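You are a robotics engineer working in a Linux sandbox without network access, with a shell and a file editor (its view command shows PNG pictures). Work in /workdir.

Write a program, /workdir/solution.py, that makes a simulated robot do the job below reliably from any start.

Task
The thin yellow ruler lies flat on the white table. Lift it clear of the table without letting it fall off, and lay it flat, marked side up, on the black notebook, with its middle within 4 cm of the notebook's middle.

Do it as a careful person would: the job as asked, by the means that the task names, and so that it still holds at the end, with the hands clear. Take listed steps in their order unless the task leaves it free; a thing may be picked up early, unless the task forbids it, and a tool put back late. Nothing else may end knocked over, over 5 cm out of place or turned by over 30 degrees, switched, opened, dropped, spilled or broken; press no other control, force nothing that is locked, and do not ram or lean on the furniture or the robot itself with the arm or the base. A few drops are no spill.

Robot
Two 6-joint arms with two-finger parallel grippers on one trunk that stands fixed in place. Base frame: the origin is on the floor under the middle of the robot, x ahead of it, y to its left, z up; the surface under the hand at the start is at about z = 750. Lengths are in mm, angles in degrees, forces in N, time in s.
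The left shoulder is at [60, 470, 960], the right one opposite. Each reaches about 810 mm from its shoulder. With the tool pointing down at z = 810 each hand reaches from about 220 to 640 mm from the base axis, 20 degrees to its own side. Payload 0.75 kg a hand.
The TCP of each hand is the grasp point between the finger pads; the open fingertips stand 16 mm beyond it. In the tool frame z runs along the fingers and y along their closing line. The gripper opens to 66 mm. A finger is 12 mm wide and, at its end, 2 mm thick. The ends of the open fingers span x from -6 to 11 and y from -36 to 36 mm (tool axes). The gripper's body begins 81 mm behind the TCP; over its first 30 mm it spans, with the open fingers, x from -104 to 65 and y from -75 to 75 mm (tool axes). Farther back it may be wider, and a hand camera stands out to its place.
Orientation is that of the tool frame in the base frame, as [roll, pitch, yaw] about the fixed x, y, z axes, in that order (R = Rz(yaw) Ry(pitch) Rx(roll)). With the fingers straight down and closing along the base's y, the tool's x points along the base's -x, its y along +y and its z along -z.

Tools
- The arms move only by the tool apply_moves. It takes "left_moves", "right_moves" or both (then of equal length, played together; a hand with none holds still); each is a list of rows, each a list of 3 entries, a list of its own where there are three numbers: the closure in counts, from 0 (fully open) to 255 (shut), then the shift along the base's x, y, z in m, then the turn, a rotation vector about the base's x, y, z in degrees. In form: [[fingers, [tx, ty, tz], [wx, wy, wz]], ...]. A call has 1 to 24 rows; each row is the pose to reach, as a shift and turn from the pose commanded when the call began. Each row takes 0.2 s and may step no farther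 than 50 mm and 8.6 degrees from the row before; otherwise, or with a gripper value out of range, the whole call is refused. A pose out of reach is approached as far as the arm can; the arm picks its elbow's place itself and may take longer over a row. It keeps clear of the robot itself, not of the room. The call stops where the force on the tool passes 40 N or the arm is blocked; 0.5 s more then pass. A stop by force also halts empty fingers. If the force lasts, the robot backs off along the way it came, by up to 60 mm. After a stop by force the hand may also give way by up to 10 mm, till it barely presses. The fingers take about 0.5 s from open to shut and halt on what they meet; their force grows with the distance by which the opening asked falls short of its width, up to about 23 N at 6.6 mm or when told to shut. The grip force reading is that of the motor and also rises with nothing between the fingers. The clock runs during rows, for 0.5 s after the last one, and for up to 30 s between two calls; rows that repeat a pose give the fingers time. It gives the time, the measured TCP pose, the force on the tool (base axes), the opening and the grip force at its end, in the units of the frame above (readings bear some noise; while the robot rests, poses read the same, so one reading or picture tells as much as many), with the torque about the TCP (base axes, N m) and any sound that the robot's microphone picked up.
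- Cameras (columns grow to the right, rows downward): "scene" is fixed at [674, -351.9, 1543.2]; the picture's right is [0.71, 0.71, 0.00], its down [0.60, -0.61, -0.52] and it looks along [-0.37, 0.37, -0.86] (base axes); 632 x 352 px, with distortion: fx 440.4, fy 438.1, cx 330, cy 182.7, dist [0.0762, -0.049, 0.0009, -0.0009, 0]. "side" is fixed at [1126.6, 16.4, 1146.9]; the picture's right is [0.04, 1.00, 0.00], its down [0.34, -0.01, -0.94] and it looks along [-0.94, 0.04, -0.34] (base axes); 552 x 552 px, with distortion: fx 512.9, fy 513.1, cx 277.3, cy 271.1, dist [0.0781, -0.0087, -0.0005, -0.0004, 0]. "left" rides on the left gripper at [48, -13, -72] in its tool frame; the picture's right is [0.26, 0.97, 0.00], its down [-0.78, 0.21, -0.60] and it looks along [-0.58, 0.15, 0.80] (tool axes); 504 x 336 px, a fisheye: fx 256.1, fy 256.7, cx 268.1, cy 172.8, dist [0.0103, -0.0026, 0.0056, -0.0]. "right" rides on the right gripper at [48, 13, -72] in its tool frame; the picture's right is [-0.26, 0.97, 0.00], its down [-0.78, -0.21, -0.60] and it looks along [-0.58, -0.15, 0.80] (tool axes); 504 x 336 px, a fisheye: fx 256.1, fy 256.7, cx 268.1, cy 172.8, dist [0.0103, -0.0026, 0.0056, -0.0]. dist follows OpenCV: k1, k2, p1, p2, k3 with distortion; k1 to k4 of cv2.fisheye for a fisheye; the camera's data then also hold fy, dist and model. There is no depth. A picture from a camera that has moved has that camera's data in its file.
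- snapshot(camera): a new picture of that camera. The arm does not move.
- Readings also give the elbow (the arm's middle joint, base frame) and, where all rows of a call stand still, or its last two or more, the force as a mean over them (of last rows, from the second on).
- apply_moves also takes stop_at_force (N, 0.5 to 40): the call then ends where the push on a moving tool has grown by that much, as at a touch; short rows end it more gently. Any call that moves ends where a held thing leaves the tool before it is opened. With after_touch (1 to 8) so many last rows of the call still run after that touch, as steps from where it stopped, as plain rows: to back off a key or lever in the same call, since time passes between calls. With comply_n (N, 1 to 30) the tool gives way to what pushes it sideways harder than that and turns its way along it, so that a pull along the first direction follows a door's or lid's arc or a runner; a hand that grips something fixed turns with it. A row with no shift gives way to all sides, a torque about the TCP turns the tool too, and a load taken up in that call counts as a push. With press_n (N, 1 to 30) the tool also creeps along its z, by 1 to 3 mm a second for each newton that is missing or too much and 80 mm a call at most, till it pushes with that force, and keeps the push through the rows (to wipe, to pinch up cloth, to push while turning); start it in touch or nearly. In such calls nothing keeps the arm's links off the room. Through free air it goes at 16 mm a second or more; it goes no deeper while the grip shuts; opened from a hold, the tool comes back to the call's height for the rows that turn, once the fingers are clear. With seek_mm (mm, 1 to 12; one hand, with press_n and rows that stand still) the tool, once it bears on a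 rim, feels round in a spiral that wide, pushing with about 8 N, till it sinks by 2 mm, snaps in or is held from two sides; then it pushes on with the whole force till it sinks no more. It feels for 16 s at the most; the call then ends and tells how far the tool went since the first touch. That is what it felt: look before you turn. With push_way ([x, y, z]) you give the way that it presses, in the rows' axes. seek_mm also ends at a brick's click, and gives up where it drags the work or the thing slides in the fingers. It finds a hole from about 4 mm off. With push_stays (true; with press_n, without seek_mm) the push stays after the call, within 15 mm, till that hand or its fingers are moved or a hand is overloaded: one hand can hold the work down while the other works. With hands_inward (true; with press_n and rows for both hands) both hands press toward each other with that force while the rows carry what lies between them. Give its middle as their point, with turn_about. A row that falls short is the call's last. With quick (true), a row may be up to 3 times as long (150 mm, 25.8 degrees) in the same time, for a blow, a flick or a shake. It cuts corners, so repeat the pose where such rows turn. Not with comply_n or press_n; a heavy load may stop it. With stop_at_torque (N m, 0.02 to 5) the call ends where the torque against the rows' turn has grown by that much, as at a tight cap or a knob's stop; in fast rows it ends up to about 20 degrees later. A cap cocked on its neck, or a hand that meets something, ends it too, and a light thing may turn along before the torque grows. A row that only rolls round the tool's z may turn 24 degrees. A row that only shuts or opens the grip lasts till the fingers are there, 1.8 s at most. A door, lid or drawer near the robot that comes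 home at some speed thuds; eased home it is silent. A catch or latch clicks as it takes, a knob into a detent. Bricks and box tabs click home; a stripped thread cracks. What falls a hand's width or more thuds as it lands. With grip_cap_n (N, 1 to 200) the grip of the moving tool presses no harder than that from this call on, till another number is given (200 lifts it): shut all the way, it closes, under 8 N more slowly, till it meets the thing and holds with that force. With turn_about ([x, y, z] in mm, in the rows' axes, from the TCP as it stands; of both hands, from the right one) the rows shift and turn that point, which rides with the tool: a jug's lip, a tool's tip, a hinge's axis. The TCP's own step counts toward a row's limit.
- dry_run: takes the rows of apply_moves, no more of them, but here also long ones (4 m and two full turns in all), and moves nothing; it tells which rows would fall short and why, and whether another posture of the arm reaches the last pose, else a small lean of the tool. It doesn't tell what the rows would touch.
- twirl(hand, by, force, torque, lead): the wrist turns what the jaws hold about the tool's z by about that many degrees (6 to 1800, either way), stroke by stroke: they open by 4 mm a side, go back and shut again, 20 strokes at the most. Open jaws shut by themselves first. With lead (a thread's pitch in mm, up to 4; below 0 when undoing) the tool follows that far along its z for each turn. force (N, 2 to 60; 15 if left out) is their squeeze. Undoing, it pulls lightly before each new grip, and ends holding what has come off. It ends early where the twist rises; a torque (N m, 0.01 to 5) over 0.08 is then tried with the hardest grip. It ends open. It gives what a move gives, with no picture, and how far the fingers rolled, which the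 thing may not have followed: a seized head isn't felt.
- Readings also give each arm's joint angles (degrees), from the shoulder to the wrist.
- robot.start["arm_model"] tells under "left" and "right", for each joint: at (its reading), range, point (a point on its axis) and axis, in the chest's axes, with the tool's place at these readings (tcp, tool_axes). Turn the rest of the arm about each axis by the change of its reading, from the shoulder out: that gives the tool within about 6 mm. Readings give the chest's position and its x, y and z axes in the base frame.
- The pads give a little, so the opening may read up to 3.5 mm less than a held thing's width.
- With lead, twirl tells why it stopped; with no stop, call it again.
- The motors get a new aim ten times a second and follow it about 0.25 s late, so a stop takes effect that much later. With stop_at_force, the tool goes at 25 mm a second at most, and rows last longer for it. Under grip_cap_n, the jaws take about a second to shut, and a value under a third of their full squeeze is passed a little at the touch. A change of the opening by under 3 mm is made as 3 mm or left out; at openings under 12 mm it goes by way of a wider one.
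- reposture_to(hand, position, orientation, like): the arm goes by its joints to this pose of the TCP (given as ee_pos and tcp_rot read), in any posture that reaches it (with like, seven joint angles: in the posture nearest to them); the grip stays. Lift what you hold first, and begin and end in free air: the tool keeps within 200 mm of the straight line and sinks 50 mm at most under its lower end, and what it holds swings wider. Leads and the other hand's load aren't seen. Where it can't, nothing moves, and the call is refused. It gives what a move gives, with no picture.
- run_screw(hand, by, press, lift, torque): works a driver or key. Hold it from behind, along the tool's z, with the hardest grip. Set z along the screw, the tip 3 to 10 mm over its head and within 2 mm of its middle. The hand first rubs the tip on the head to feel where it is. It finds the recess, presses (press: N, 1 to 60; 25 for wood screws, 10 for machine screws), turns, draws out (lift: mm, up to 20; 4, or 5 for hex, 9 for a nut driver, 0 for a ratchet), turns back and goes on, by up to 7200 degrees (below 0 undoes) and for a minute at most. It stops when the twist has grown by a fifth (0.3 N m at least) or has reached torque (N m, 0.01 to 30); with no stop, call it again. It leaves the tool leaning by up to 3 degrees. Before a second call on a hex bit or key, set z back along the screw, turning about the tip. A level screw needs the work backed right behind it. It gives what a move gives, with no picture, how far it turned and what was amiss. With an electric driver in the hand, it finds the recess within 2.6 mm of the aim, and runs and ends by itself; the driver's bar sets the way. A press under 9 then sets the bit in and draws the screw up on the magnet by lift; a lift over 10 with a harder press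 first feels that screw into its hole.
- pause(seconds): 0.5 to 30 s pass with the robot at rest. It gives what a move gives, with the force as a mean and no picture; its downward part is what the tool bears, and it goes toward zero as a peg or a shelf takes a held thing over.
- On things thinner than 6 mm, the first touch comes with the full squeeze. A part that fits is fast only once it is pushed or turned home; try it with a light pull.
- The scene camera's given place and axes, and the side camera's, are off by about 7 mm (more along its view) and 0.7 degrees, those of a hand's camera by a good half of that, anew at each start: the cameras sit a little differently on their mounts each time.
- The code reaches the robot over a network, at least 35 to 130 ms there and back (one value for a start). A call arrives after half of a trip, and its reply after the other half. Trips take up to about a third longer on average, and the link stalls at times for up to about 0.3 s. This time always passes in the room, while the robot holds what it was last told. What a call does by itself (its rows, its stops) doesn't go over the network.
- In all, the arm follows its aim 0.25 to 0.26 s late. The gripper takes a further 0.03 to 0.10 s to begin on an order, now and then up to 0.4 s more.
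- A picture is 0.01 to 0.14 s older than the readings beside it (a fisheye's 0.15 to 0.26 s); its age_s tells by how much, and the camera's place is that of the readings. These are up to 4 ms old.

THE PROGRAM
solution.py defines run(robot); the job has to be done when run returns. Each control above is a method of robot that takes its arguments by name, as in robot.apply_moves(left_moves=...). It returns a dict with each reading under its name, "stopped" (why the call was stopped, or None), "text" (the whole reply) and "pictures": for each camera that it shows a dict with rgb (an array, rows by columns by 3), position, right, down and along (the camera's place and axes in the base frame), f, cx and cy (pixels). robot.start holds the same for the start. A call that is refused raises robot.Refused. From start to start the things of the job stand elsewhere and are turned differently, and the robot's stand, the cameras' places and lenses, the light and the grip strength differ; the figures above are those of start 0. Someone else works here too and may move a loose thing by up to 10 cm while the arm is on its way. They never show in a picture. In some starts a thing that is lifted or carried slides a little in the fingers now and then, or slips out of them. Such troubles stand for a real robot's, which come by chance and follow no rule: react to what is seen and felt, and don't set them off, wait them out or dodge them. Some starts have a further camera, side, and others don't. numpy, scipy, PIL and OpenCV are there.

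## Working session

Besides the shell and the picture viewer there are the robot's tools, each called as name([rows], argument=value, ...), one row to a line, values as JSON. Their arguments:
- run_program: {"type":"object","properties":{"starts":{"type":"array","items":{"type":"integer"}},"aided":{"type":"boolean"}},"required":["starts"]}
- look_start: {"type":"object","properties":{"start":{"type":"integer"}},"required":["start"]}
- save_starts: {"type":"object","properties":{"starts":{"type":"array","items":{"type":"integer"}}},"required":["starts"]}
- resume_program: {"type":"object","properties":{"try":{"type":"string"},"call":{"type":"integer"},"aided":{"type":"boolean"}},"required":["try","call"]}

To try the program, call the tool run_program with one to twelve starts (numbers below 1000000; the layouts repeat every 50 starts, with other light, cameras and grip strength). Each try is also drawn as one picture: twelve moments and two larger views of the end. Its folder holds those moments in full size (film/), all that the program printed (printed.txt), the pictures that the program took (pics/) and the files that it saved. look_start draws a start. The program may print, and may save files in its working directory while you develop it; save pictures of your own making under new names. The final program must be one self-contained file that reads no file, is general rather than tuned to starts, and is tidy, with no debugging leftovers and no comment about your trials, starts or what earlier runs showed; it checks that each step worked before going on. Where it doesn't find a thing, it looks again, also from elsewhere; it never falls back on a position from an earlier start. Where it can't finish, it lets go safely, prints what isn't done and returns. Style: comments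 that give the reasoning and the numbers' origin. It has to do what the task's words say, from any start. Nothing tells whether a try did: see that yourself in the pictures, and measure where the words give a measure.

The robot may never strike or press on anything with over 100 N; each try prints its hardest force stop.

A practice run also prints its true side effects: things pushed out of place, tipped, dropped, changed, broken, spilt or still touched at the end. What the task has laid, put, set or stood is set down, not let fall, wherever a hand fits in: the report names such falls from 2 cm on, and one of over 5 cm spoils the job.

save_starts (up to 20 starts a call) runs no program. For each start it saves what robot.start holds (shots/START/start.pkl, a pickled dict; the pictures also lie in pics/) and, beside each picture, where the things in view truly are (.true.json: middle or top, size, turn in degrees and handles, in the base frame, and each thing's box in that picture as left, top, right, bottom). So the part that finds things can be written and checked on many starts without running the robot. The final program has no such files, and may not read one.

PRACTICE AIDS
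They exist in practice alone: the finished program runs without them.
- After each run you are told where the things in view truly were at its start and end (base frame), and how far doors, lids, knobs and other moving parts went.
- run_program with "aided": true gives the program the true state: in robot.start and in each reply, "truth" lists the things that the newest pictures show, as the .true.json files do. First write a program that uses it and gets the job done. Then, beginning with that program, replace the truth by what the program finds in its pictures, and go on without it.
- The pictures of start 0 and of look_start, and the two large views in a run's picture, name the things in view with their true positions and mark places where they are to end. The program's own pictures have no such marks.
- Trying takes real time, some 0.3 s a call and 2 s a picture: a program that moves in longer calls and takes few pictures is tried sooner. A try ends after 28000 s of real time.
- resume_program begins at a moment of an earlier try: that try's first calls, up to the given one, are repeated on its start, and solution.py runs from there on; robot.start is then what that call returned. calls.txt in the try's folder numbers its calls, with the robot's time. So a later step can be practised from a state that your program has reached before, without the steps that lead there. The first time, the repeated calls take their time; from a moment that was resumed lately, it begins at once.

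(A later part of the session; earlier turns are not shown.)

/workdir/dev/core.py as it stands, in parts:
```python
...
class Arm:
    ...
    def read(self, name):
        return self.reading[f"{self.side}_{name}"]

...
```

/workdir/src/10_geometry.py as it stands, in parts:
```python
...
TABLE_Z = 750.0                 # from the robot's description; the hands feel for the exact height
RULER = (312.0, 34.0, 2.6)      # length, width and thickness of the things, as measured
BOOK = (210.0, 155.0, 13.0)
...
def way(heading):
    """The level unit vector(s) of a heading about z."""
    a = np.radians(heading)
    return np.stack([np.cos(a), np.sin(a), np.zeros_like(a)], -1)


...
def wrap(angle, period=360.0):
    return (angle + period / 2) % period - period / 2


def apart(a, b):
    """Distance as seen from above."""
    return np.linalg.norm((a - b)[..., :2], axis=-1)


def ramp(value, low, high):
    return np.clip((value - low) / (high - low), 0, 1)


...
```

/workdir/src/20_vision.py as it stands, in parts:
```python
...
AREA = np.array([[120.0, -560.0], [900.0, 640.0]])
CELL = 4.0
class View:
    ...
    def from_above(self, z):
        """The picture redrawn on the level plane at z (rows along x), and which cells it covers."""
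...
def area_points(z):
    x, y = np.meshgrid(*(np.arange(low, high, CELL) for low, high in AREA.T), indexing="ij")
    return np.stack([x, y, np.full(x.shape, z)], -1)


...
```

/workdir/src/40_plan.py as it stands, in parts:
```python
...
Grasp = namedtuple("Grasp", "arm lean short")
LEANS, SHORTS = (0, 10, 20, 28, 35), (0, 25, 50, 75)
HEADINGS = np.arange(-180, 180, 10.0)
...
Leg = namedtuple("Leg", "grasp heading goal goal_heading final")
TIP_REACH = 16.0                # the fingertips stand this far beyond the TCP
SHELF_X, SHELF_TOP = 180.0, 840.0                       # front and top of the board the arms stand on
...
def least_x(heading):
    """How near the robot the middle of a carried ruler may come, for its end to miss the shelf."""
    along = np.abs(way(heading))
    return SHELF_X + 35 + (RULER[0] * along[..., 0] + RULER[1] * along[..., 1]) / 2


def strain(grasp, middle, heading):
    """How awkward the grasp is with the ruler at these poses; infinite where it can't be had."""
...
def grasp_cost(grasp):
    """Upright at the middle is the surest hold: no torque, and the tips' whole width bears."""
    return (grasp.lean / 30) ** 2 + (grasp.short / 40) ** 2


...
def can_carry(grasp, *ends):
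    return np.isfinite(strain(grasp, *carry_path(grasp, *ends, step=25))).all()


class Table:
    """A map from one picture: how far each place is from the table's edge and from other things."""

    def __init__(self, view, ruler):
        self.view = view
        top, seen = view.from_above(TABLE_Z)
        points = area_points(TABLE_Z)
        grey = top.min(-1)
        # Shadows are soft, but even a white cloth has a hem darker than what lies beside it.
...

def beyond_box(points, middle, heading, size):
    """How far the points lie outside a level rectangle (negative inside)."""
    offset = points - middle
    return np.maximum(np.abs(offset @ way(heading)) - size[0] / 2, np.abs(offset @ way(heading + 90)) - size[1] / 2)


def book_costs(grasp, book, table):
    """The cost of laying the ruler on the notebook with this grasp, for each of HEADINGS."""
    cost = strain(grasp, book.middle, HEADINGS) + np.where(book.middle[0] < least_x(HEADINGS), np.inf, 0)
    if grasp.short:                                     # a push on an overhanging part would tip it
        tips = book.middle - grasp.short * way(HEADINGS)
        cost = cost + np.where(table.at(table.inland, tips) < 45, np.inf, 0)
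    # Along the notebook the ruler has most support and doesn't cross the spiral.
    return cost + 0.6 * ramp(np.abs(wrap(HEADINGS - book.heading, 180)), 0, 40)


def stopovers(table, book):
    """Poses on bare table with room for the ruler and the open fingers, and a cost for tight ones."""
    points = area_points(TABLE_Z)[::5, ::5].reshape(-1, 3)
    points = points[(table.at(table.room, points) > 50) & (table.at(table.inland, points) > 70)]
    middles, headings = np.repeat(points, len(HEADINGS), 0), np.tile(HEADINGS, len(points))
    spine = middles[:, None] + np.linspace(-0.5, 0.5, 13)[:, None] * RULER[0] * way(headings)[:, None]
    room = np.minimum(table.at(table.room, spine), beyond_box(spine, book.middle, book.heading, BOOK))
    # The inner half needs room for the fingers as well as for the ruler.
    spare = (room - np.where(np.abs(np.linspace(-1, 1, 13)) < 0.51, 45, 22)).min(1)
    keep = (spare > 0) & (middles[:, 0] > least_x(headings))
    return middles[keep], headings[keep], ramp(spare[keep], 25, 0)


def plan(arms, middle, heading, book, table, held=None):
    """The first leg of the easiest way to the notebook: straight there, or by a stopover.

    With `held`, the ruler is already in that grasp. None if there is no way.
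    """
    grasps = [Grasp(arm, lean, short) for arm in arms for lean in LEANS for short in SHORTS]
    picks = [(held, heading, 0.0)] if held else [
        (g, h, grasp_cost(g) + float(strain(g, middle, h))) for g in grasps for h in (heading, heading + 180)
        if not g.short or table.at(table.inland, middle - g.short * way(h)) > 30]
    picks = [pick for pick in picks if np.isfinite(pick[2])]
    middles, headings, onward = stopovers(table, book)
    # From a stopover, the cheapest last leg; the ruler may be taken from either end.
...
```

```bash
cd /workdir; cat dev/t_plan.py dev/cam.py dev/e3.py dev/exp_common.py dev/t_det.py; cat shots/0/pics/*scene.true.json | head -60; cat runs/006_start8/printed.txt | head -60
```

```text
import sys,time,pickle,types; sys.path.insert(0,'dev')
exec(''.join(open('src/'+f).read() for f in('10_geometry.py','20_vision.py','30_arm.py','40_plan.py')))
from cam import load
np.set_printoptions(precision=0,suppress=True,linewidth=200)
ims=[]
for i in range(int(sys.argv[1]),int(sys.argv[2])):
    s,th=load(i); v=View(s['pictures']['scene']); rob=types.SimpleNamespace(start=s); arms=[Arm(rob,'left'),Arm(rob,'right')]
    r=find_ruler(v,752.6); b=find_book(v); t0=time.time(); T=Table(v,r)
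    im=np.clip(v.from_above(750)[0]*200,0,255).astype(np.uint8)[:,:,::-1].copy(); im[T.room>0,1]=230; im[(T.inland>0)&(T.inland<6)]=(255,0,0)
    m,h=r.middle,r.heading; txt=''
    for k in range(3):
        leg=plan(arms,m,h,b,T)
        if leg is None: txt+=' NONE'; break
        txt+=f" | {leg.grasp.arm.side[0]} lean {leg.grasp.lean} short {leg.grasp.short} h {wrap(leg.heading):.0f}->{leg.goal_heading:.0f} "+(f"off-axis {abs(wrap(leg.goal_heading-b.heading,180)):.0f}" if leg.final else f"{leg.goal[:2]}")
        m,h=leg.goal,leg.goal_heading
        e=[((m+sg*156*way(h))[:2]-AREA[0])[::-1]/CELL for sg in(-1,1)]; cv2.line(im,tuple(np.int32(e[0])),tuple(np.int32(e[1])),(0,0,255),8)
        if leg.final: break
    print(i,txt,f'{time.time()-t0:.1f}s')
    im=im[::-1,::-1].copy(); cv2.putText(im,str(i),(3,14),0,.5,(0,255,255),1); ims.append(im)
while len(ims)%6: ims.append(ims[0]*0)
cv2.imwrite('view/a.png',np.vstack([np.hstack(ims[k:k+6]) for k in range(0,len(ims),6)]))
import numpy as np, cv2, pickle, json, glob
class Cam:
    def __init__(s,pic):
        s.rgb=pic['rgb']; s.pos=np.array(pic['position'],float)
        U,_,V=np.linalg.svd(np.column_stack([pic['right'],pic['down'],pic['along']])); s.R=U@V
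        s.f=np.array([pic['f'],pic.get('fy',pic['f'])]); s.c=np.array([pic['cx'],pic['cy']]); s.k=np.array(pic.get('dist',[0]*5),float); s.fish=pic.get('model')=='fisheye'
    def px(s,P):
        v=(np.asarray(P,float)-s.pos)@s.R; x,y,z=v[...,0],v[...,1],v[...,2]; k=s.k
        if s.fish:
            r=np.hypot(x,y)+1e-9; t=np.arctan2(r,z); t2=t*t
            g=t*(1+t2*(k[0]+t2*(k[1]+t2*(k[2]+t2*k[3]))))/r; u,w=x*g,y*g
        else:
            z=np.maximum(z,1e-3); x=x/z;y=y/z; r2=np.minimum(x*x+y*y,1.5); g=1+r2*(k[0]+r2*(k[1]+r2*k[4]))
            u=x*g+2*k[2]*x*y+k[3]*(r2+2*x*x); w=y*g+k[2]*(r2+2*y*y)+2*k[3]*x*y
        return np.stack([u,w],-1)*s.f+s.c
    def top(s,z=750,x=(150,850),y=(-450,650),res=2):
        X,Y=np.meshgrid(np.arange(x[1],x[0],-res),np.arange(y[1],y[0],-res),indexing='ij')
        uv=s.px(np.stack([X,Y,np.full(X.shape,z)],-1)).astype(np.float32)
        return cv2.remap(s.rgb,uv[...,0],uv[...,1],cv2.INTER_LINEAR)
def load(i):
    s=pickle.load(open(f'/workdir/shots/{i}/start.pkl','rb')); th={}
    for f in glob.glob(f'/workdir/shots/{i}/pics/*.true.json'):
        for t in json.load(open(f))['things']: th[t['name']]=t
    return s,th
def corners(t,z):
    a=np.radians(t['yaw']);u=np.array([np.cos(a),np.sin(a),0])*t['size'][0]/2;v=np.array([-np.sin(a),np.cos(a),0])*t['size'][1]/2
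    c=np.array([*t['centre'][:2],z]); return np.array([c+u+v,c+u-v,c-u-v,c-u+v])
def run(robot):
    L=Arm(robot,'left')
    t=[t for t in robot.start['truth'] if t['name']=='ruler'][0]
    for lean,off in [(0,0),(0,50),(0,100),(15,0),(30,0),(30,50),(40,0),(40,80)]:
        c=np.array(t['centre'],float); c[2]=753
        rad=np.degrees(np.arctan2(c[1]-470,c[0]-60))
        heading=rad+wrap(t['yaw']-rad,180)
        print('lean',lean,'off',off,'heading',heading)
        pick(L,[*c,heading,0,0],heading,lean,off)
        p,A=L.tcp,L.axes; w=L.read('gripper_width')
        L.move(p+UP*35,A,step=10)
        t1=truth(robot,cam='left'); print('  width',w,L.read('gripper_width'),'err',L.tcp-p-UP*35,turn_between(A,L.axes),tstr(t1))
        L.move(p+UP*35+[0,-60,0],turn([0,0,25])@A); L.move(p+UP*35,A); L.reading=robot.pause(seconds=3)
        t1=truth(robot,cam='left'); print('  width',L.read('gripper_width'),'err',L.tcp-p-UP*35,turn_between(A,L.axes),tstr(t1))
        L.move(p+UP*8,A,step=10); press(L,4,8)
        L.closure=0; L.play([L.joints]*3,pressing=True)
        L.move(L.tcp+UP*70,L.axes)
        t=truth(robot,cam='left'); print('  put',tstr(t))

import pickle
np.set_printoptions(precision=1,suppress=True,linewidth=200)
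def truth(robot,name='ruler',cam='scene'):
    r=robot.snapshot(camera=cam)
    for t in r['truth']:
        if t['name']==name: return t
def tstr(t): return 'none' if t is None else f"{t['centre']} yaw {t['yaw']} tilt {t['tilt']} z {t['foot_top_z']}"
def hand_fit(arm,near):
    r=arm.robot.snapshot(camera=arm.side); arm.reading={**arm.reading,**{k:v for k,v in r.items() if k.startswith(arm.side)}}
    v=View(r['pictures'][arm.side])
    m,u,a,b=rough_ruler(v,near)
    fwd=1 if v.axes[:2,2]@u>0 else -1
    c=m+u*(b-156 if fwd>0 else a+156)
    p0=np.array([*c,near[2],np.degrees(np.arctan2(u[1],u[0])),0,0])
    return fit_box(v,yellowness(v.rgb),RULER,p0,p0,np.array([30,30,10,8,5,5.]),(10,5,2.5,2),2.5,(20,100))
def tip_offset(lean): return np.array([2.5+6*np.tanh(lean/5),0,16])
def preload(arm):
    q=arm.joints
    return arm.forward(q+np.clip(arm.slack,-DEAD_BAND,DEAD_BAND))[0][2]-arm.forward(q+arm.slack)[0][2]
def press(arm,depth,gap):
    d=gap+depth
    for i in range(6):
        q=arm.joints; a=arm.axes; p=arm.tcp
        n=int(d/5)+1
        path=[arm.solve(p-UP*d*(k+1)/n,a,q) for k in range(n)]
        arm.play(path+[path[-1]],pressing=True)
        pl=preload(arm)
        if pl>depth-2: break
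        d=max(depth-pl,3)
    return pl
def pick(arm,near,heading,lean,off,depth=8,roll=0,say=print):
    near=np.array(near,float); near[3]=heading
    A=tool_axes(heading,lean); tip=tip_offset(lean)
    arm.move(near[:3]-off*way(heading)+UP*70-A@tip,A)
    for h in (30,10,None):
        pose,on,sp=hand_fit(arm,near)
        C=turn([pose[4],pose[5],0]); tcp=arm.tcp
        c=tcp+C.T@(pose[:3]-tcp); near[:3]=pose[:3]; near[3]=pose[3]
        A=tool_axes(pose[3],lean)
        err=turn_between(arm.axes,C@A)
        gap=(tcp+C.T@arm.axes@tip)[2]-(c[2]-RULER[2])
        if h is None: break
        arm.move(c-off*way(pose[3])+UP*h-A@tip,C@turn(way(pose[3])*roll)@A)
    pl=press(arm,depth,gap)
    pose2,on,sp=hand_fit(arm,near); A2=box_axes(pose2); err2=turn_between(arm.axes,A2@tool_axes(0,lean))
    say(f'  fit {pose} rollerr {err@way(pose[3]):.1f}->{err2@way(pose[3]):.1f} gap {gap:.1f} went {tcp[2]-arm.tcp[2]:.1f} preload {pl:.1f} tcpz {arm.tcp[2]} F {arm.read("contact_force")}')
    arm.closure=255
    arm.play([arm.joints]*3,pressing=True)
    return C
import sys,time,pickle; sys.path.insert(0,'dev')
exec(open('src/10_geometry.py').read()+open('src/20_vision.py').read())
from cam import load
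np.set_printoptions(precision=2,suppress=True,linewidth=200)
cams=sys.argv[1].split(','); res=[]
t0=time.time()
for i in range(int(sys.argv[2]),int(sys.argv[3])):
    s,th=load(i)
    for c in cams:
        if c not in s['pictures']: continue
        v=View(s['pictures'][c],np.array(s[c+'_ee_pos']) if c in('left','right') else None)
        for n,f in(('ruler',find_ruler(v,752.6)),('notebook',find_book(v))):
            if f is None: res.append((c,n,i,None)); continue
            e=f.middle[:2]-th[n]['centre'][:2]; dy=wrap(f.heading-th[n]['yaw']-(90 if n=='notebook' else 0),180)
            res.append((c,n,i,np.linalg.norm(e),dy,f.score,f.sides,f.pose[4:]))
print('time',time.time()-t0)
for c in cams:
  for n in('ruler','notebook'):
    R=[r for r in res if r[0]==c and r[1]==n]; G=[r for r in R if r[3] is not None]
    print(c,n,'missed',[r[2] for r in R if r[3] is None])
    if G: print('  err pct50/90/max',np.percentile([r[3] for r in G],[50,90,100]),'yaw',np.percentile([abs(r[4]) for r in G],[50,90,100]),'score min/10/50',np.percentile([r[5] for r in G],[0,10,50]))
    for r in G:
        if r[3]>35 or abs(r[4])>6: print('   BAD',r[2],round(r[3]),round(r[4]),round(r[5],2),r[6],r[7])
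{"time_s": 0.0, "things": [{"name": "ruler", "centre": [464.0, 230.0, 751.0], "size": [312.0, 34.0, 3.0], "yaw": 77.0, "tilt": 0, "foot_top_z": [750.0, 753.0], "box": [387, 114, 507, 186]}, {"name": "notebook", "centre": [383.0, -137.0, 756.0], "size": [155.0, 210.0, 13.0], "yaw": 63.0, "tilt": 0, "foot_top_z": [750.0, 763.0], "box": [253, 177, 357, 293]}]}lean 0 off 0 heading -44.00000000000001
  fit [416.1 209.1 754.3 -45.8   0.8  -0.3] rollerr 0.2->-0.3 gap 9.1 went 10.4 preload 7.7 tcpz 766.4 F [-16.1, 12.3, 22.9]
  width 33.3 33.0 err [ 3.   3.1 -4.4] [ 0.4  0.2 -0. ] [417.0, 203.0, 782.0] yaw -44.0 tilt 1 z [780.0, 784.0]
  width 33.0 err [-2.6 -0.9 -2.1] [-0.2  0.8  0.7] [411.0, 199.0, 784.0] yaw -43.0 tilt 0 z [783.0, 786.0]
  put [414.0, 201.0, 751.0] yaw -44.0 tilt 0 z [750.0, 753.0]
lean 0 off 50 heading -43.99999999999999
  fit [413.6 198.4 754.  -45.8   0.9  -0.2] rollerr 0.6->-0.0 gap 12.3 went 14.3 preload 6.2 tcpz 765.9 F [-2.7, 3.0, 24.1]
  width 33.0 33.0 err [ 2.9 -0.7 -2.8] [ 0.3 -0.   0. ] [414.0, 196.0, 784.0] yaw -43.0 tilt 0 z [782.0, 785.0]
  width 33.0 err [-1.   0.2  0.3] [-0.2  0.9  0.3] [411.0, 197.0, 786.0] yaw -43.0 tilt 1 z [784.0, 789.0]
  put [411.0, 197.0, 751.0] yaw -43.0 tilt 0 z [750.0, 753.0]
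lean 0 off 100 heading -42.99999999999999
  fit [406.7 196.6 754.2 -44.4  -2.    2.6] rollerr -2.2->0.6 gap 9.3 went 11.2 preload 6.2 tcpz 766.4 F [-3.2, 3.2, 28.8]
  width 33.3 33.3 err [-3.8 -0.3 -3.3] [ 0.1  0.4 -0.2] [413.0, 201.0, 782.0] yaw -45.0 tilt 1 z [780.0, 785.0]
  width 33.0 err [-2.4  0.7  0.6] [-0.   0.7  0.3] [415.0, 203.0, 785.0] yaw -44.0 tilt 1 z [780.0, 789.0]
  put [417.0, 201.0, 751.0] yaw -44.0 tilt 0 z [750.0, 753.0]
lean 15 off 0 heading -44.0
  fit [416.6 201.1 754.1 -45.4   0.9  -0.1] rollerr 0.3->-0.0 gap 6.7 went 8.1 preload 8.0 tcpz 767.7 F [-12.7, 11.6, 30.5]
  width 44.9 33.0 err [-3.2 -6.2 11.6] [-0.2 -0.2 -1.2] [406.0, 183.0, 798.0] yaw -46.0 tilt 0 z [795.0, 801.0]
  width 33.0 err [-0.7 -3.4  3. ] [-0.9  0.6  0.1] [408.0, 186.0, 790.0] yaw -45.0 tilt 1 z [787.0, 792.0]
  put [409.0, 188.0, 751.0] yaw -45.0 tilt 0 z [750.0, 753.0]
lean 30 off 0 heading -44.99999999999999
  fit [409.5 187.4 752.8 -46.4   1.2  -0.3] rollerr -0.3->-0.8 gap 11.4 went 10.8 preload 8.2 tcpz 768.9 F [-17.7, 17.9, 24.7]
  width 33.0 33.0 err [-0.6  3.5 -2.8] [0.3 0.3 0.3] [407.0, 185.0, 784.0] yaw -44.0 tilt 0 z [782.0, 786.0]
  width 33.0 err [-3.9  1.7 -3.2] [ 0.3  1.  -0.2] [404.0, 184.0, 784.0] yaw -45.0 tilt 1 z [780.0, 787.0]
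  put [412.0, 178.0, 751.0] yaw -45.0 tilt 0 z [750.0, 753.0]
lean 30 off 50 heading -45.0
  fit [413.4 175.3 752.7 -45.2   0.9  -0.2] rollerr -0.6->-1.5 gap 13.7 went 12.7 preload 10.4 tcpz 769.6 F [-18.8, 11.6, 26.5]
  width 41.8 33.0 err [-2.1 -9.3 11.9] [-1.8 -1.4 -1. ] [409.0, 163.0, 800.0] yaw -43.0 tilt 2 z [793.0, 808.0]
Traceback (most recent call last):
  File "solution.py", line 312, in run
    L.move(p+UP*35+[0,-60,0],turn([0,0,25])@A); L.move(p+UP*35,A); L.reading=robot.pause(seconds=3)
    ~~~~~~^^^^^^^^^^^^^^^^^^^^^^^^^^^^^^^^^^^^
  File "solution.py", line 245, in move
    q = self.solve(tcp0 + t * (tcp - tcp0), turn(t * rot) @ axes0, q)
  File "solution.py", line 213, in solve
    p, a, jacobian = self.forward(q)
                     ~~~~~~~~~~~~^^^
  File "solution.py", line 202, in forward
    for step, pivot, hinge in zip(turn(self.hinges * (q - self.home)[:, None]), self.pivots, self.hinges):
                                                      ~~^~~~~~~~~~~
TypeError: unsupported operand type(s) for -: 'NoneType' and 'float'
```

View /workdir/start0/pics/000_scene.png

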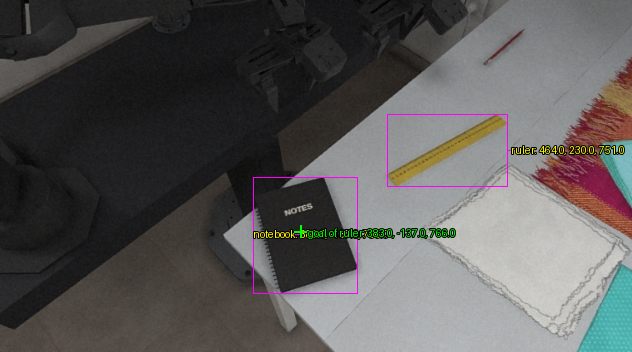

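View /workdir/view/a.png

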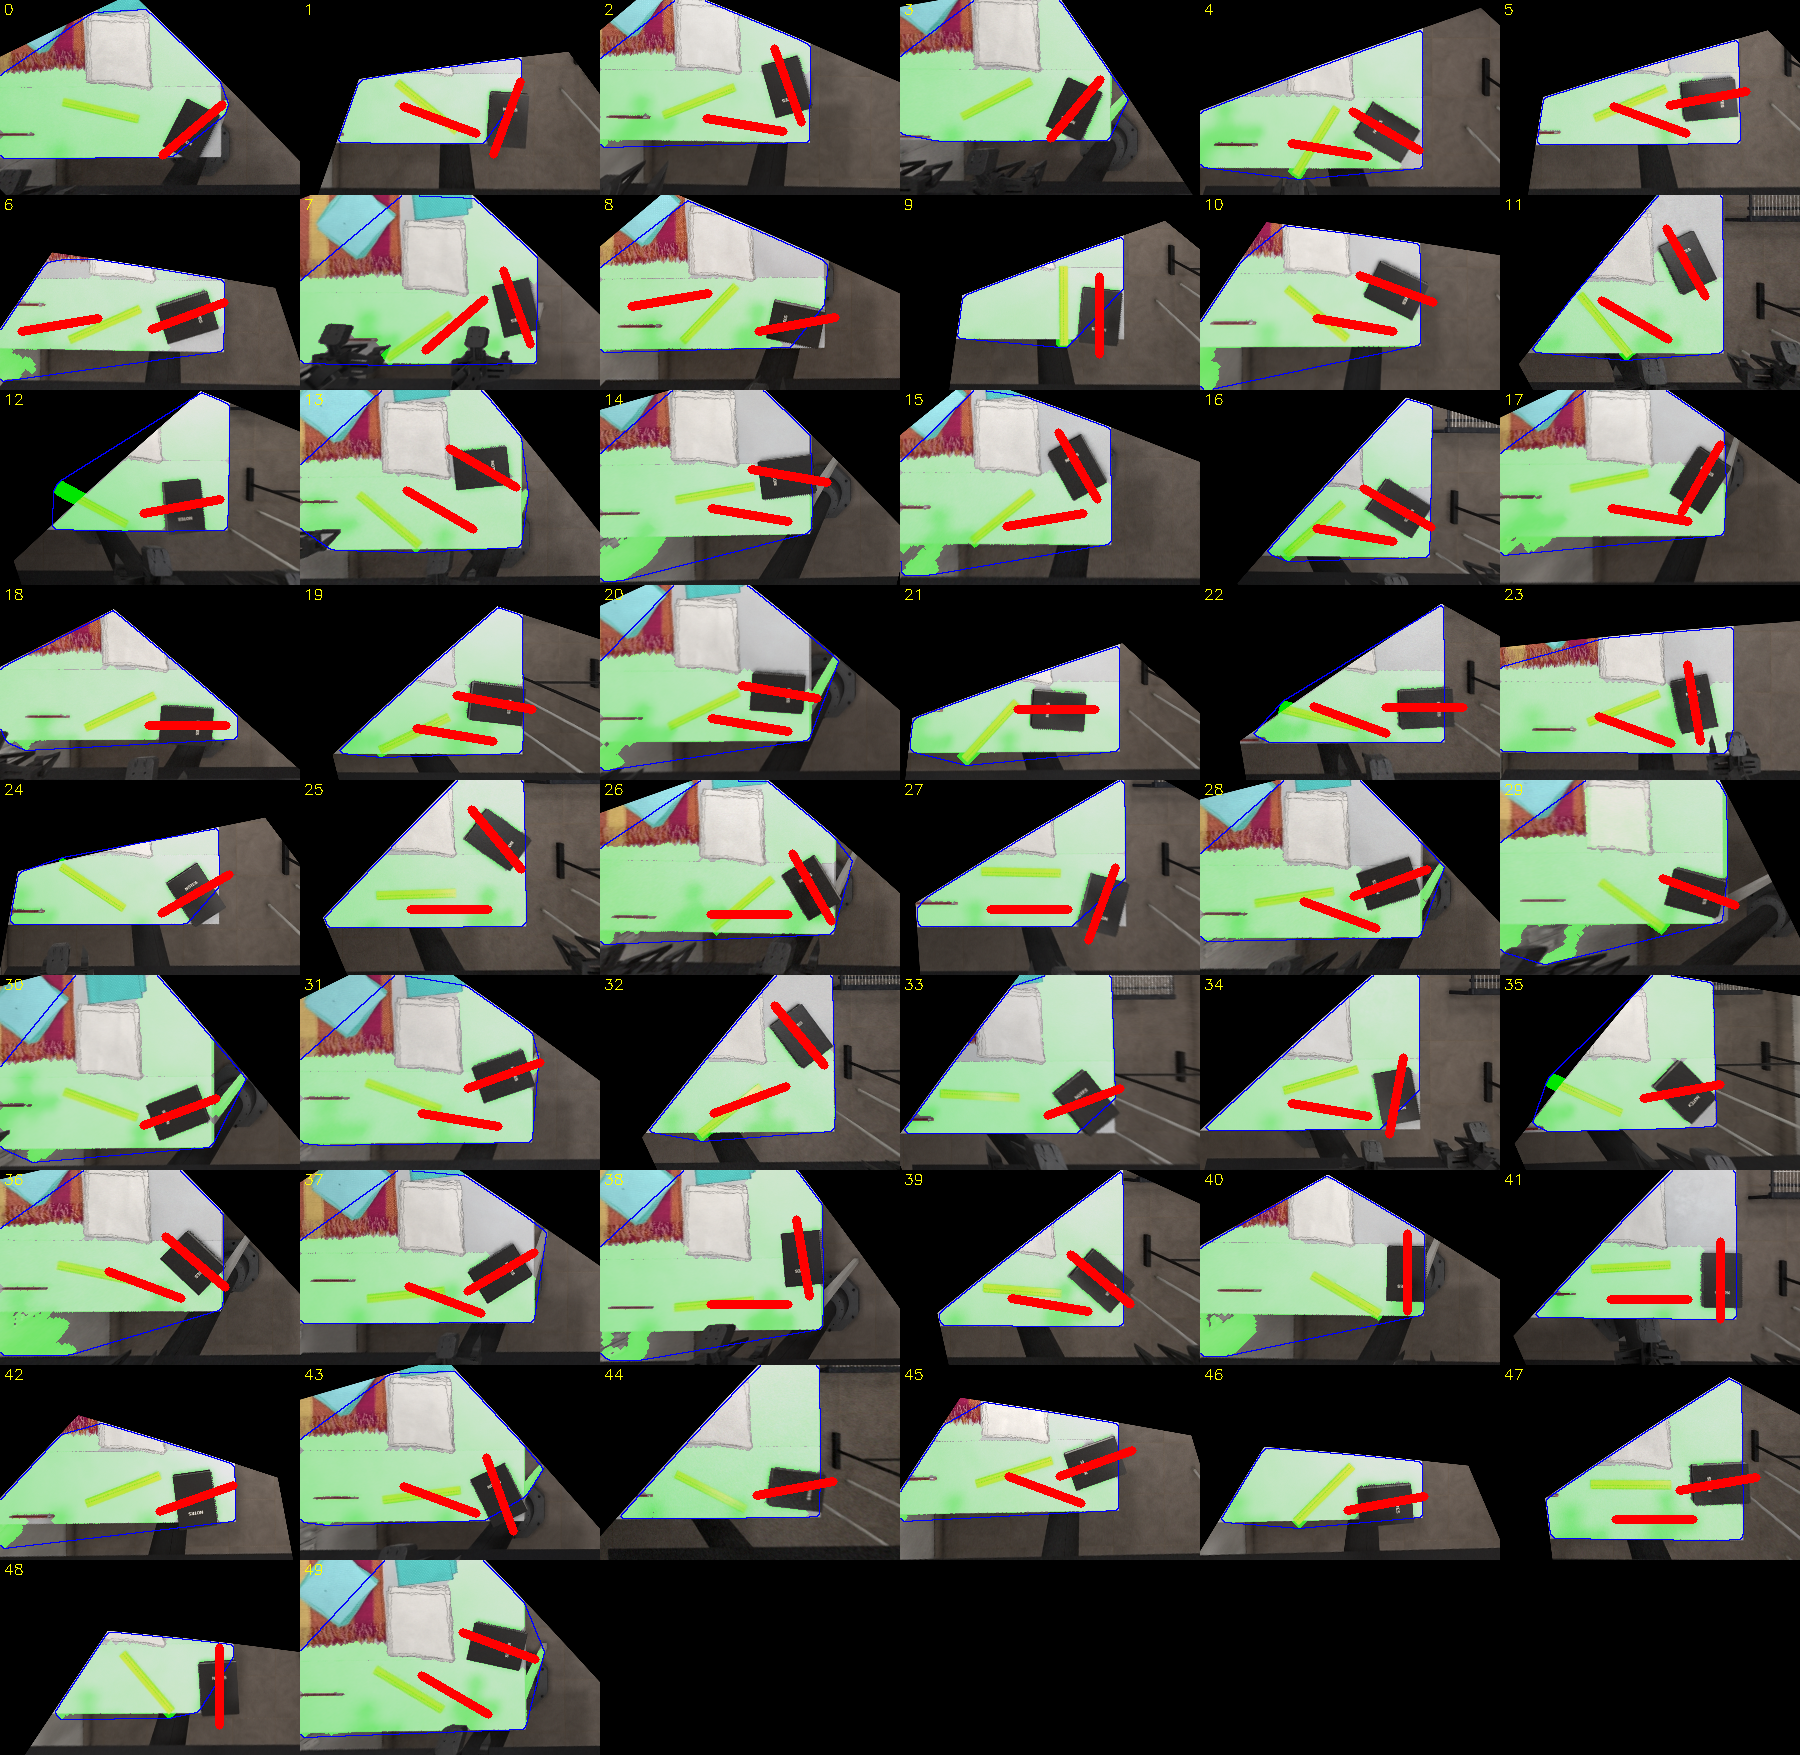

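```bash
cd /workdir; python3 - <<'E'
import re
s=open('src/40_plan.py').read()
a=s.index('class Table:'); 
new='''def beyond_box(points, middle, heading, size):
    """How far the points lie outside a level rectangle (negative inside)."""
    offset = points - middle
    return np.maximum(np.abs(offset @ way(heading)) - size[0] / 2, np.abs(offset @ way(heading + 90)) - size[1] / 2)


class Table:
    """A map from the picture that showed the ruler: the table's edges and the room between things."""

    def __init__(self, ruler, book):
        self.view = ruler.view
        self.shift = np.zeros(3)                        # from this picture's idea of places to the arm's
        top, seen = self.view.from_above(TABLE_Z)
        points, grey = area_points(TABLE_Z), top.min(-1)
        on_ruler = beyond_box(points, ruler.middle, ruler.heading, RULER) < 14
        on_book = beyond_box(points, book.middle, book.heading, BOOK) < 20
        # The robot stands square to the table, so the near and the right edge are the grid
        # lines, outward of both things, along which the most cells turn from dark to white.
        white = np.where(seen & ~on_ruler & ~on_book, ramp(grey, 0.4, 0.7), np.nan)
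        self.corner = np.minimum(ruler.middle, book.middle)[:2] - 30        # where no edge shows
        for axis in (0, 1):
            lines = np.arange(*AREA[:, axis], CELL)
            rise = np.nansum(np.roll(white, -3, axis) - np.roll(white, 3, axis), 1 - axis)
            rise = ndimage.uniform_filter1d(rise, 5) * (lines < self.corner[axis] + 30)
            if rise.max() * CELL > 40:
                self.corner[axis] = lines[rise.argmax()]
        # Shadows are soft, but even a white cloth has a hem darker than what lies beside it.
        hems = ndimage.grey_closing(grey, 5) - grey > 0.07
        bare = seen & (grey > 0.5) & (top.max(-1) - grey < 0.2) & ~hems | on_ruler
        outside = self.inland(points) < 16              # the ruler's ends may stick out there
        # The bare patch round the ruler, or else the largest; narrow gaps in a hem don't link patches.
        patches, count = ndimage.label(ndimage.binary_erosion(bare & ~outside, iterations=3))
        weights = 1 + 1000 * (apart(points, ruler.middle) < 10) * ~on_book
        votes = np.bincount(patches.ravel(), weights.ravel(), count + 2)[1:]
        patch = ndimage.binary_dilation(patches == 1 + votes.argmax(), iterations=4)
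        self.clearance = ndimage.distance_transform_edt(patch | outside) * CELL

    def inland(self, points):
        """How far the points are from the table's edges."""
        return ((points - self.shift)[..., :2] - self.corner).min(-1)

    def room(self, points):
        """How far the points are from anything but the ruler, or from what wasn't seen."""
        cells = ((points - self.shift)[..., :2] - AREA[0]) / CELL
        return ndimage.map_coordinates(self.clearance, cells.reshape(-1, 2).T, order=1).reshape(cells.shape[:-1])


def pick_cost(grasp, middle, heading, book, table):
    """Both fingertips must come down on what the ruler lies on, not on a thing beside it or in the air."""
    tips = middle - grasp.short * way(heading) + np.outer([-1, 1], way(heading + 90)) * (OPENING / 2 + 3)
    cost = grasp_cost(grasp) + float(strain(grasp, middle, heading)) + 8 * ramp(table.inland(tips).min(), 30, 5)
    if beyond_box(middle, book.middle, book.heading, BOOK) > 0:
        cost += 5 * ramp(table.room(tips).min(), 10, 2)
    return cost


def book_costs(grasp, book, table):
    """The cost of laying the ruler on the notebook with this grasp, for each of HEADINGS."""
    cost = strain(grasp, book.middle, HEADINGS) + np.where(book.middle[0] < least_x(HEADINGS), np.inf, 0)
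    if grasp.short:                                     # a push on an overhanging part would tip it
        cost = cost + np.where(table.inland(book.middle - grasp.short * way(HEADINGS)) < 45, np.inf, 0)
    # Along the notebook the ruler has most support and doesn't cross the spiral.
    return cost + 0.6 * ramp(np.abs(wrap(HEADINGS - book.heading, 180)), 0, 40)


def stopovers(table, book):
    """Poses on bare table with room for the ruler and the open fingers, and a cost for tight ones."""
    points = area_points(TABLE_Z + RULER[2])[::5, ::5].reshape(-1, 3)
    points = points[(table.room(points) > 50) & (table.inland(points) > 80)]
    middles, headings = np.repeat(points, len(HEADINGS), 0), np.tile(HEADINGS, len(points))
    stations = np.linspace(-0.5, 0.5, 13)
    spine = middles[:, None] + stations[:, None] * RULER[0] * way(headings)[:, None]
    room = np.minimum(table.room(spine), beyond_box(spine, book.middle, book.heading, BOOK))
    # The inner half needs room for the fingers as well as for the ruler.
    spare = (room - np.where(np.abs(stations) < 0.26, 45, 24)).min(1)
    keep = (spare > 0) & (middles[:, 0] > least_x(headings))
    tight = ramp(spare, 25, 0) + 0.3 * ramp(table.inland(spine).min(1), 20, -60)
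    return middles[keep], headings[keep], tight[keep]


def plan(arms, middle, heading, book, table, held=None):
    """The first leg of the easiest way to the notebook: straight there, or by a stopover.

    With `held`, the ruler is already in that grasp. None if there is no way.
    """
    grasps = [Grasp(arm, lean, short) for arm in arms for lean in LEANS for short in SHORTS]
    picks = [(held, heading, 0.0)] if held else [
        (g, h, pick_cost(g, middle, h, book, table)) for g in grasps for h in (heading, heading + 180)]
    middles, headings, onward = stopovers(table, book)
    # From a stopover, the cheapest last leg; the ruler may be taken from either end.
    last = np.full(len(middles), np.inf)
    for g in grasps:
        cost = grasp_cost(g) + book_costs(g, book, table).min()
        if np.isfinite(cost):
            last = np.minimum(last, cost + np.minimum(strain(g, middles, headings), strain(g, middles, headings + 180)))
    # A second pinch is a second chance to slip, and so is every stretch of way.
    onward = onward + last + 1.0 + (apart(middles, middle) + apart(middles, book.middle)) / 1000
    direct = apart(middle, book.middle) / 1000
    options = []
    for g, h, cost in picks:
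        if np.isfinite(cost):
            for goals, goal_headings, costs, final in (
                    (np.tile(book.middle, (len(HEADINGS), 1)), HEADINGS, direct + book_costs(g, book, table), True),
                    (middles, headings, onward + strain(g, middles, headings), False)):
                costs = cost + costs + np.abs(wrap(goal_headings - h)) / 400
                options += [(costs[k], Leg(g, h, goals[k], goal_headings[k], final))
                            for k in np.argsort(costs)[:12] if np.isfinite(costs[k])]
    for _, leg in sorted(options, key=lambda option: option[0]):
        if can_carry(leg.grasp, middle, leg.heading, leg.goal, leg.goal_heading):
            return leg
    return None
'''
s=s[:a]+new
s=s.replace('LEANS, SHORTS = (0, 10, 20, 28, 35), (0, 25, 50, 75)','LEANS, SHORTS = (0, 10, 20, 28, 35), (-50, 0, 25, 50, 75)')
s=s.replace('TIP_REACH = 16.0 ','OPENING = 58.0                  # 12 mm to spare on each side of the ruler, twice the arm\'s usual miss\nTIP_REACH = 16.0 ')
open('src/40_plan.py','w').write(s)
t=open('dev/t_plan.py').read()
t=t.replace('T=Table(v,r)','T=Table(r,b)').replace('im[T.room>0,1]=230; im[(T.inland>0)&(T.inland<6)]=(255,0,0)','im[T.clearance>0,1]//=2; im[T.clearance>0,1]+=100; I=T.inland(area_points(750)); im[(I>=0)&(I<6)]=(255,0,0)')
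t=t.replace("print(i,txt,","print(i,T.corner,txt,")
open('dev/t_plan.py','w').write(t)
E
python3 dev/t_plan.py 0 50; ls runs/006_start5/pics | head; cat runs/006_start5/pics/$(ls runs/006_start5/pics | grep json | sed -n 8p)
```

```text
0 [ 268. -248.]  | l lean 28 short 25 h -103->-50 off-axis 24 0.1s
1 [ 324. -248.]  | l lean 0 short 0 h 50->30 [420.  40.] | r lean 20 short 0 h 30->0 off-axis 4 0.1s
2 [ 332. -204.]  | l lean 0 short 0 h -68->-120 [420.  60.] | r lean 20 short 0 h 60->20 off-axis 4 0.2s
3 [ 336. -204.]  | l lean 20 short 25 h -62->-40 off-axis 17 0.1s
4 [ 224. -256.]  | l lean 0 short 0 h -32->-120 [320. 100.] | r lean 20 short 0 h 60->60 off-axis 0 0.1s
5 [ 320. -320.]  | l lean 0 short 0 h -67->-120 [420.  40.] | r lean 20 short 0 h 60->100 off-axis 3 0.1s
6 [ 276. -260.]  | l lean 0 short 0 h -66->-140 [360. 100.] | r lean 20 short 25 h 40->110 off-axis 3 0.2s
7 [ 224. -312.]  | l lean 0 short 0 h -55->-50 [380.  20.] | r lean 10 short 0 h 130->20 off-axis 6 0.1s
8 [ 284. -264.]  | l lean 0 short 0 h -44->40 [380. 100.] | r lean 20 short 25 h 40->80 off-axis 2 0.2s
9 [ 320. -260.]  | r lean 20 short 0 h 0->0 off-axis 5 0.1s
10 [ 292. -248.]  | l lean 0 short 0 h 50->70 [380.  20.] | r lean 10 short 0 h 70->70 off-axis 5 0.2s
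11 [ 264. -256.]  | l lean 0 short 0 h 40->50 [400. 120.] | r lean 28 short 25 h 50->30 off-axis 5 0.2s
12 [ 336. -276.]  | l lean 28 short 25 h -118->-80 off-axis 86 0.1s
13 [ 260. -248.]  | l lean 0 short 0 h 49->50 [400.  80.] | r lean 20 short 25 h 50->60 off-axis 35 0.2s
14 [ 316. -208.]  | l lean 0 short 0 h -80->-110 [400.  60.] | r lean 20 short 0 h 70->80 off-axis 16 0.2s
15 [ 280. -208.]  | l lean 0 short 0 h -52->-80 [380.  60.] | r lean 28 short 0 h 100->30 off-axis 0 0.2s
16 [ 232. -288.]  | l lean 0 short 0 h -48->-110 [320.  20.] | r lean 0 short 0 h 70->60 off-axis 3 0.1s
17 [ 312. -260.]  | l lean 0 short 0 h -79->-110 [400.  20.] | r lean 10 short 0 h 70->-30 off-axis 3 0.2s
18 [ 280. -312.]  | l lean 20 short 25 h -65->-90 off-axis 3 0.1s
19 [ 220. -252.]  | l lean 0 short 0 h -64->-120 [320.  60.] | r lean 10 short 0 h 60->80 off-axis 4 0.1s
20 [ 272. -204.]  | l lean 0 short 0 h -64->-120 [360. 100.] | r lean 20 short 0 h 60->80 off-axis 5 0.2s
21 [ 228. -244.]  | l lean 0 short 0 h -43->-90 off-axis 2 0.1s
22 [ 268. -340.]  | l lean 0 short 0 h 76->70 [360.  40.] | r lean 10 short 0 h 70->90 off-axis 4 0.1s
23 [ 228. -296.]  | l lean 0 short 0 h -68->-130 [340.  60.] | r lean 10 short 0 h 50->10 off-axis 2 0.2s
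24 [ 320. -240.]  | l lean 0 short 0 h 56->40 [420.  40.] | r lean 20 short 0 h 40->30 off-axis 3 0.2s
25 [ 308. -264.]  | l lean 0 short 0 h -88->-90 [440.  60.] | r lean 28 short 25 h 90->40 off-axis 15 0.2s
26 [ 288. -304.]  | l lean 0 short 0 h -50->-110 [380.  20.] | r lean 10 short 0 h 70->30 off-axis 2 0.2s
27 [ 312. -264.]  | l lean 10 short 0 h -91->-10 [400.   0.] | r lean 10 short 0 h -10->-10 off-axis 5 0.2s
28 [ 268. -252.]  | l lean 0 short 0 h 98->30 [360.  40.] | r lean 10 short 0 h 30->110 off-axis 3 0.2s
29 [ 320. -272.]  | r lean 20 short 25 h 54->70 off-axis 5 0.1s
30 [ 204. -216.]  | l lean 20 short 0 h -109->-70 off-axis 1 0.1s
31 [ 228. -292.]  | l lean 0 short 0 h -111->-110 [320.  20.] | r lean 0 short 0 h 70->110 off-axis 2 0.2s
32 [ 268. -296.]  | l lean 0 short 0 h -52->-60 [380.  40.] | r lean 28 short 25 h 120->40 off-axis 4 0.1s
33 [ 264. -216.]  | l lean 20 short 25 h -93->-70 off-axis 72 0.1s
34 [ 276. -244.]  | l lean 0 short 0 h -74->-140 [360.  40.] | r lean 10 short 0 h 40->10 off-axis 0 0.2s
35 [ 280. -220.]  | l lean 0 short 0 h 65->50 [380.  80.] | r lean 20 short 0 h 50->50 off-axis 5 0.1s
36 [ 332. -256.]  | l lean 0 short 0 h -102->-110 [420.  40.] | r lean 20 short 0 h 70->50 off-axis 4 0.2s
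37 [ 284. -300.]  | l lean 0 short 0 h -84->-120 [380.  20.] | r lean 10 short 0 h 60->120 off-axis 2 0.2s
38 [ 256. -252.]  | l lean 0 short 0 h -85->-90 [360.  40.] | r lean 10 short 0 h 90->10 off-axis 4 0.2s
39 [ 272. -256.]  | l lean 0 short 0 h 86->70 [360.   0.] | r lean 0 short 0 h 70->50 off-axis 2 0.1s
40 [ 320. -260.]  | r lean 20 short 0 h 61->0 off-axis 0 0.1s
41 [ 304. -308.]  | l lean 10 short 0 h -86->-120 [400.  20.] | r lean 10 short 0 h 60->0 off-axis 1 0.1s
42 [ 264. -304.]  | l lean 0 short 0 h -69->-150 [360.  40.] | r lean 10 short 0 h 30->30 off-axis 22 0.2s
43 [ 272. -260.]  | l lean 0 short 0 h -83->-140 [360.  40.] | r lean 10 short 0 h 40->30 off-axis 4 0.2s
44 [ 284. -244.]  | l lean 35 short 25 h -116->-80 off-axis 16 0.1s
45 [ 308. -236.]  | l lean 0 short 0 h -73->-120 [400.  60.] | r lean 20 short 0 h 60->110 off-axis 3 0.2s
46 [ 276. -252.]  | l lean 20 short 0 h -45->-80 off-axis 5 0.1s
47 [ 200. -332.]  | l lean 0 short 0 h -90->-100 [300.  20.] | r lean 0 short 0 h 80->100 off-axis 3 0.1s
48 [ 284. -267.]  | r lean 20 short 0 h 39->0 off-axis 3 0.1s
49 [ 216. -264.]  | l lean 0 short 0 h 59->60 [360.  40.] | r lean 10 short 0 h 60->70 off-axis 7 0.2s
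000_left.json
000_left.png
000_right.json
000_right.png
000_scene.json
000_scene.png
000_side.json
000_side.png
002_left.json
002_left.png
{"position": [373.3, 406.8, 835.4], "right": [0.8355, 0.5477, 0.0416], "down": [0.382, -0.6339, 0.6724], "along": [0.3948, -0.546, -0.739], "f": 256.1, "cx": 268.1, "cy": 172.8, "fy": 256.7, "dist": [0.0103, -0.0026, 0.0056, -0.0], "model": "fisheye", "age_s": 0.19}
```

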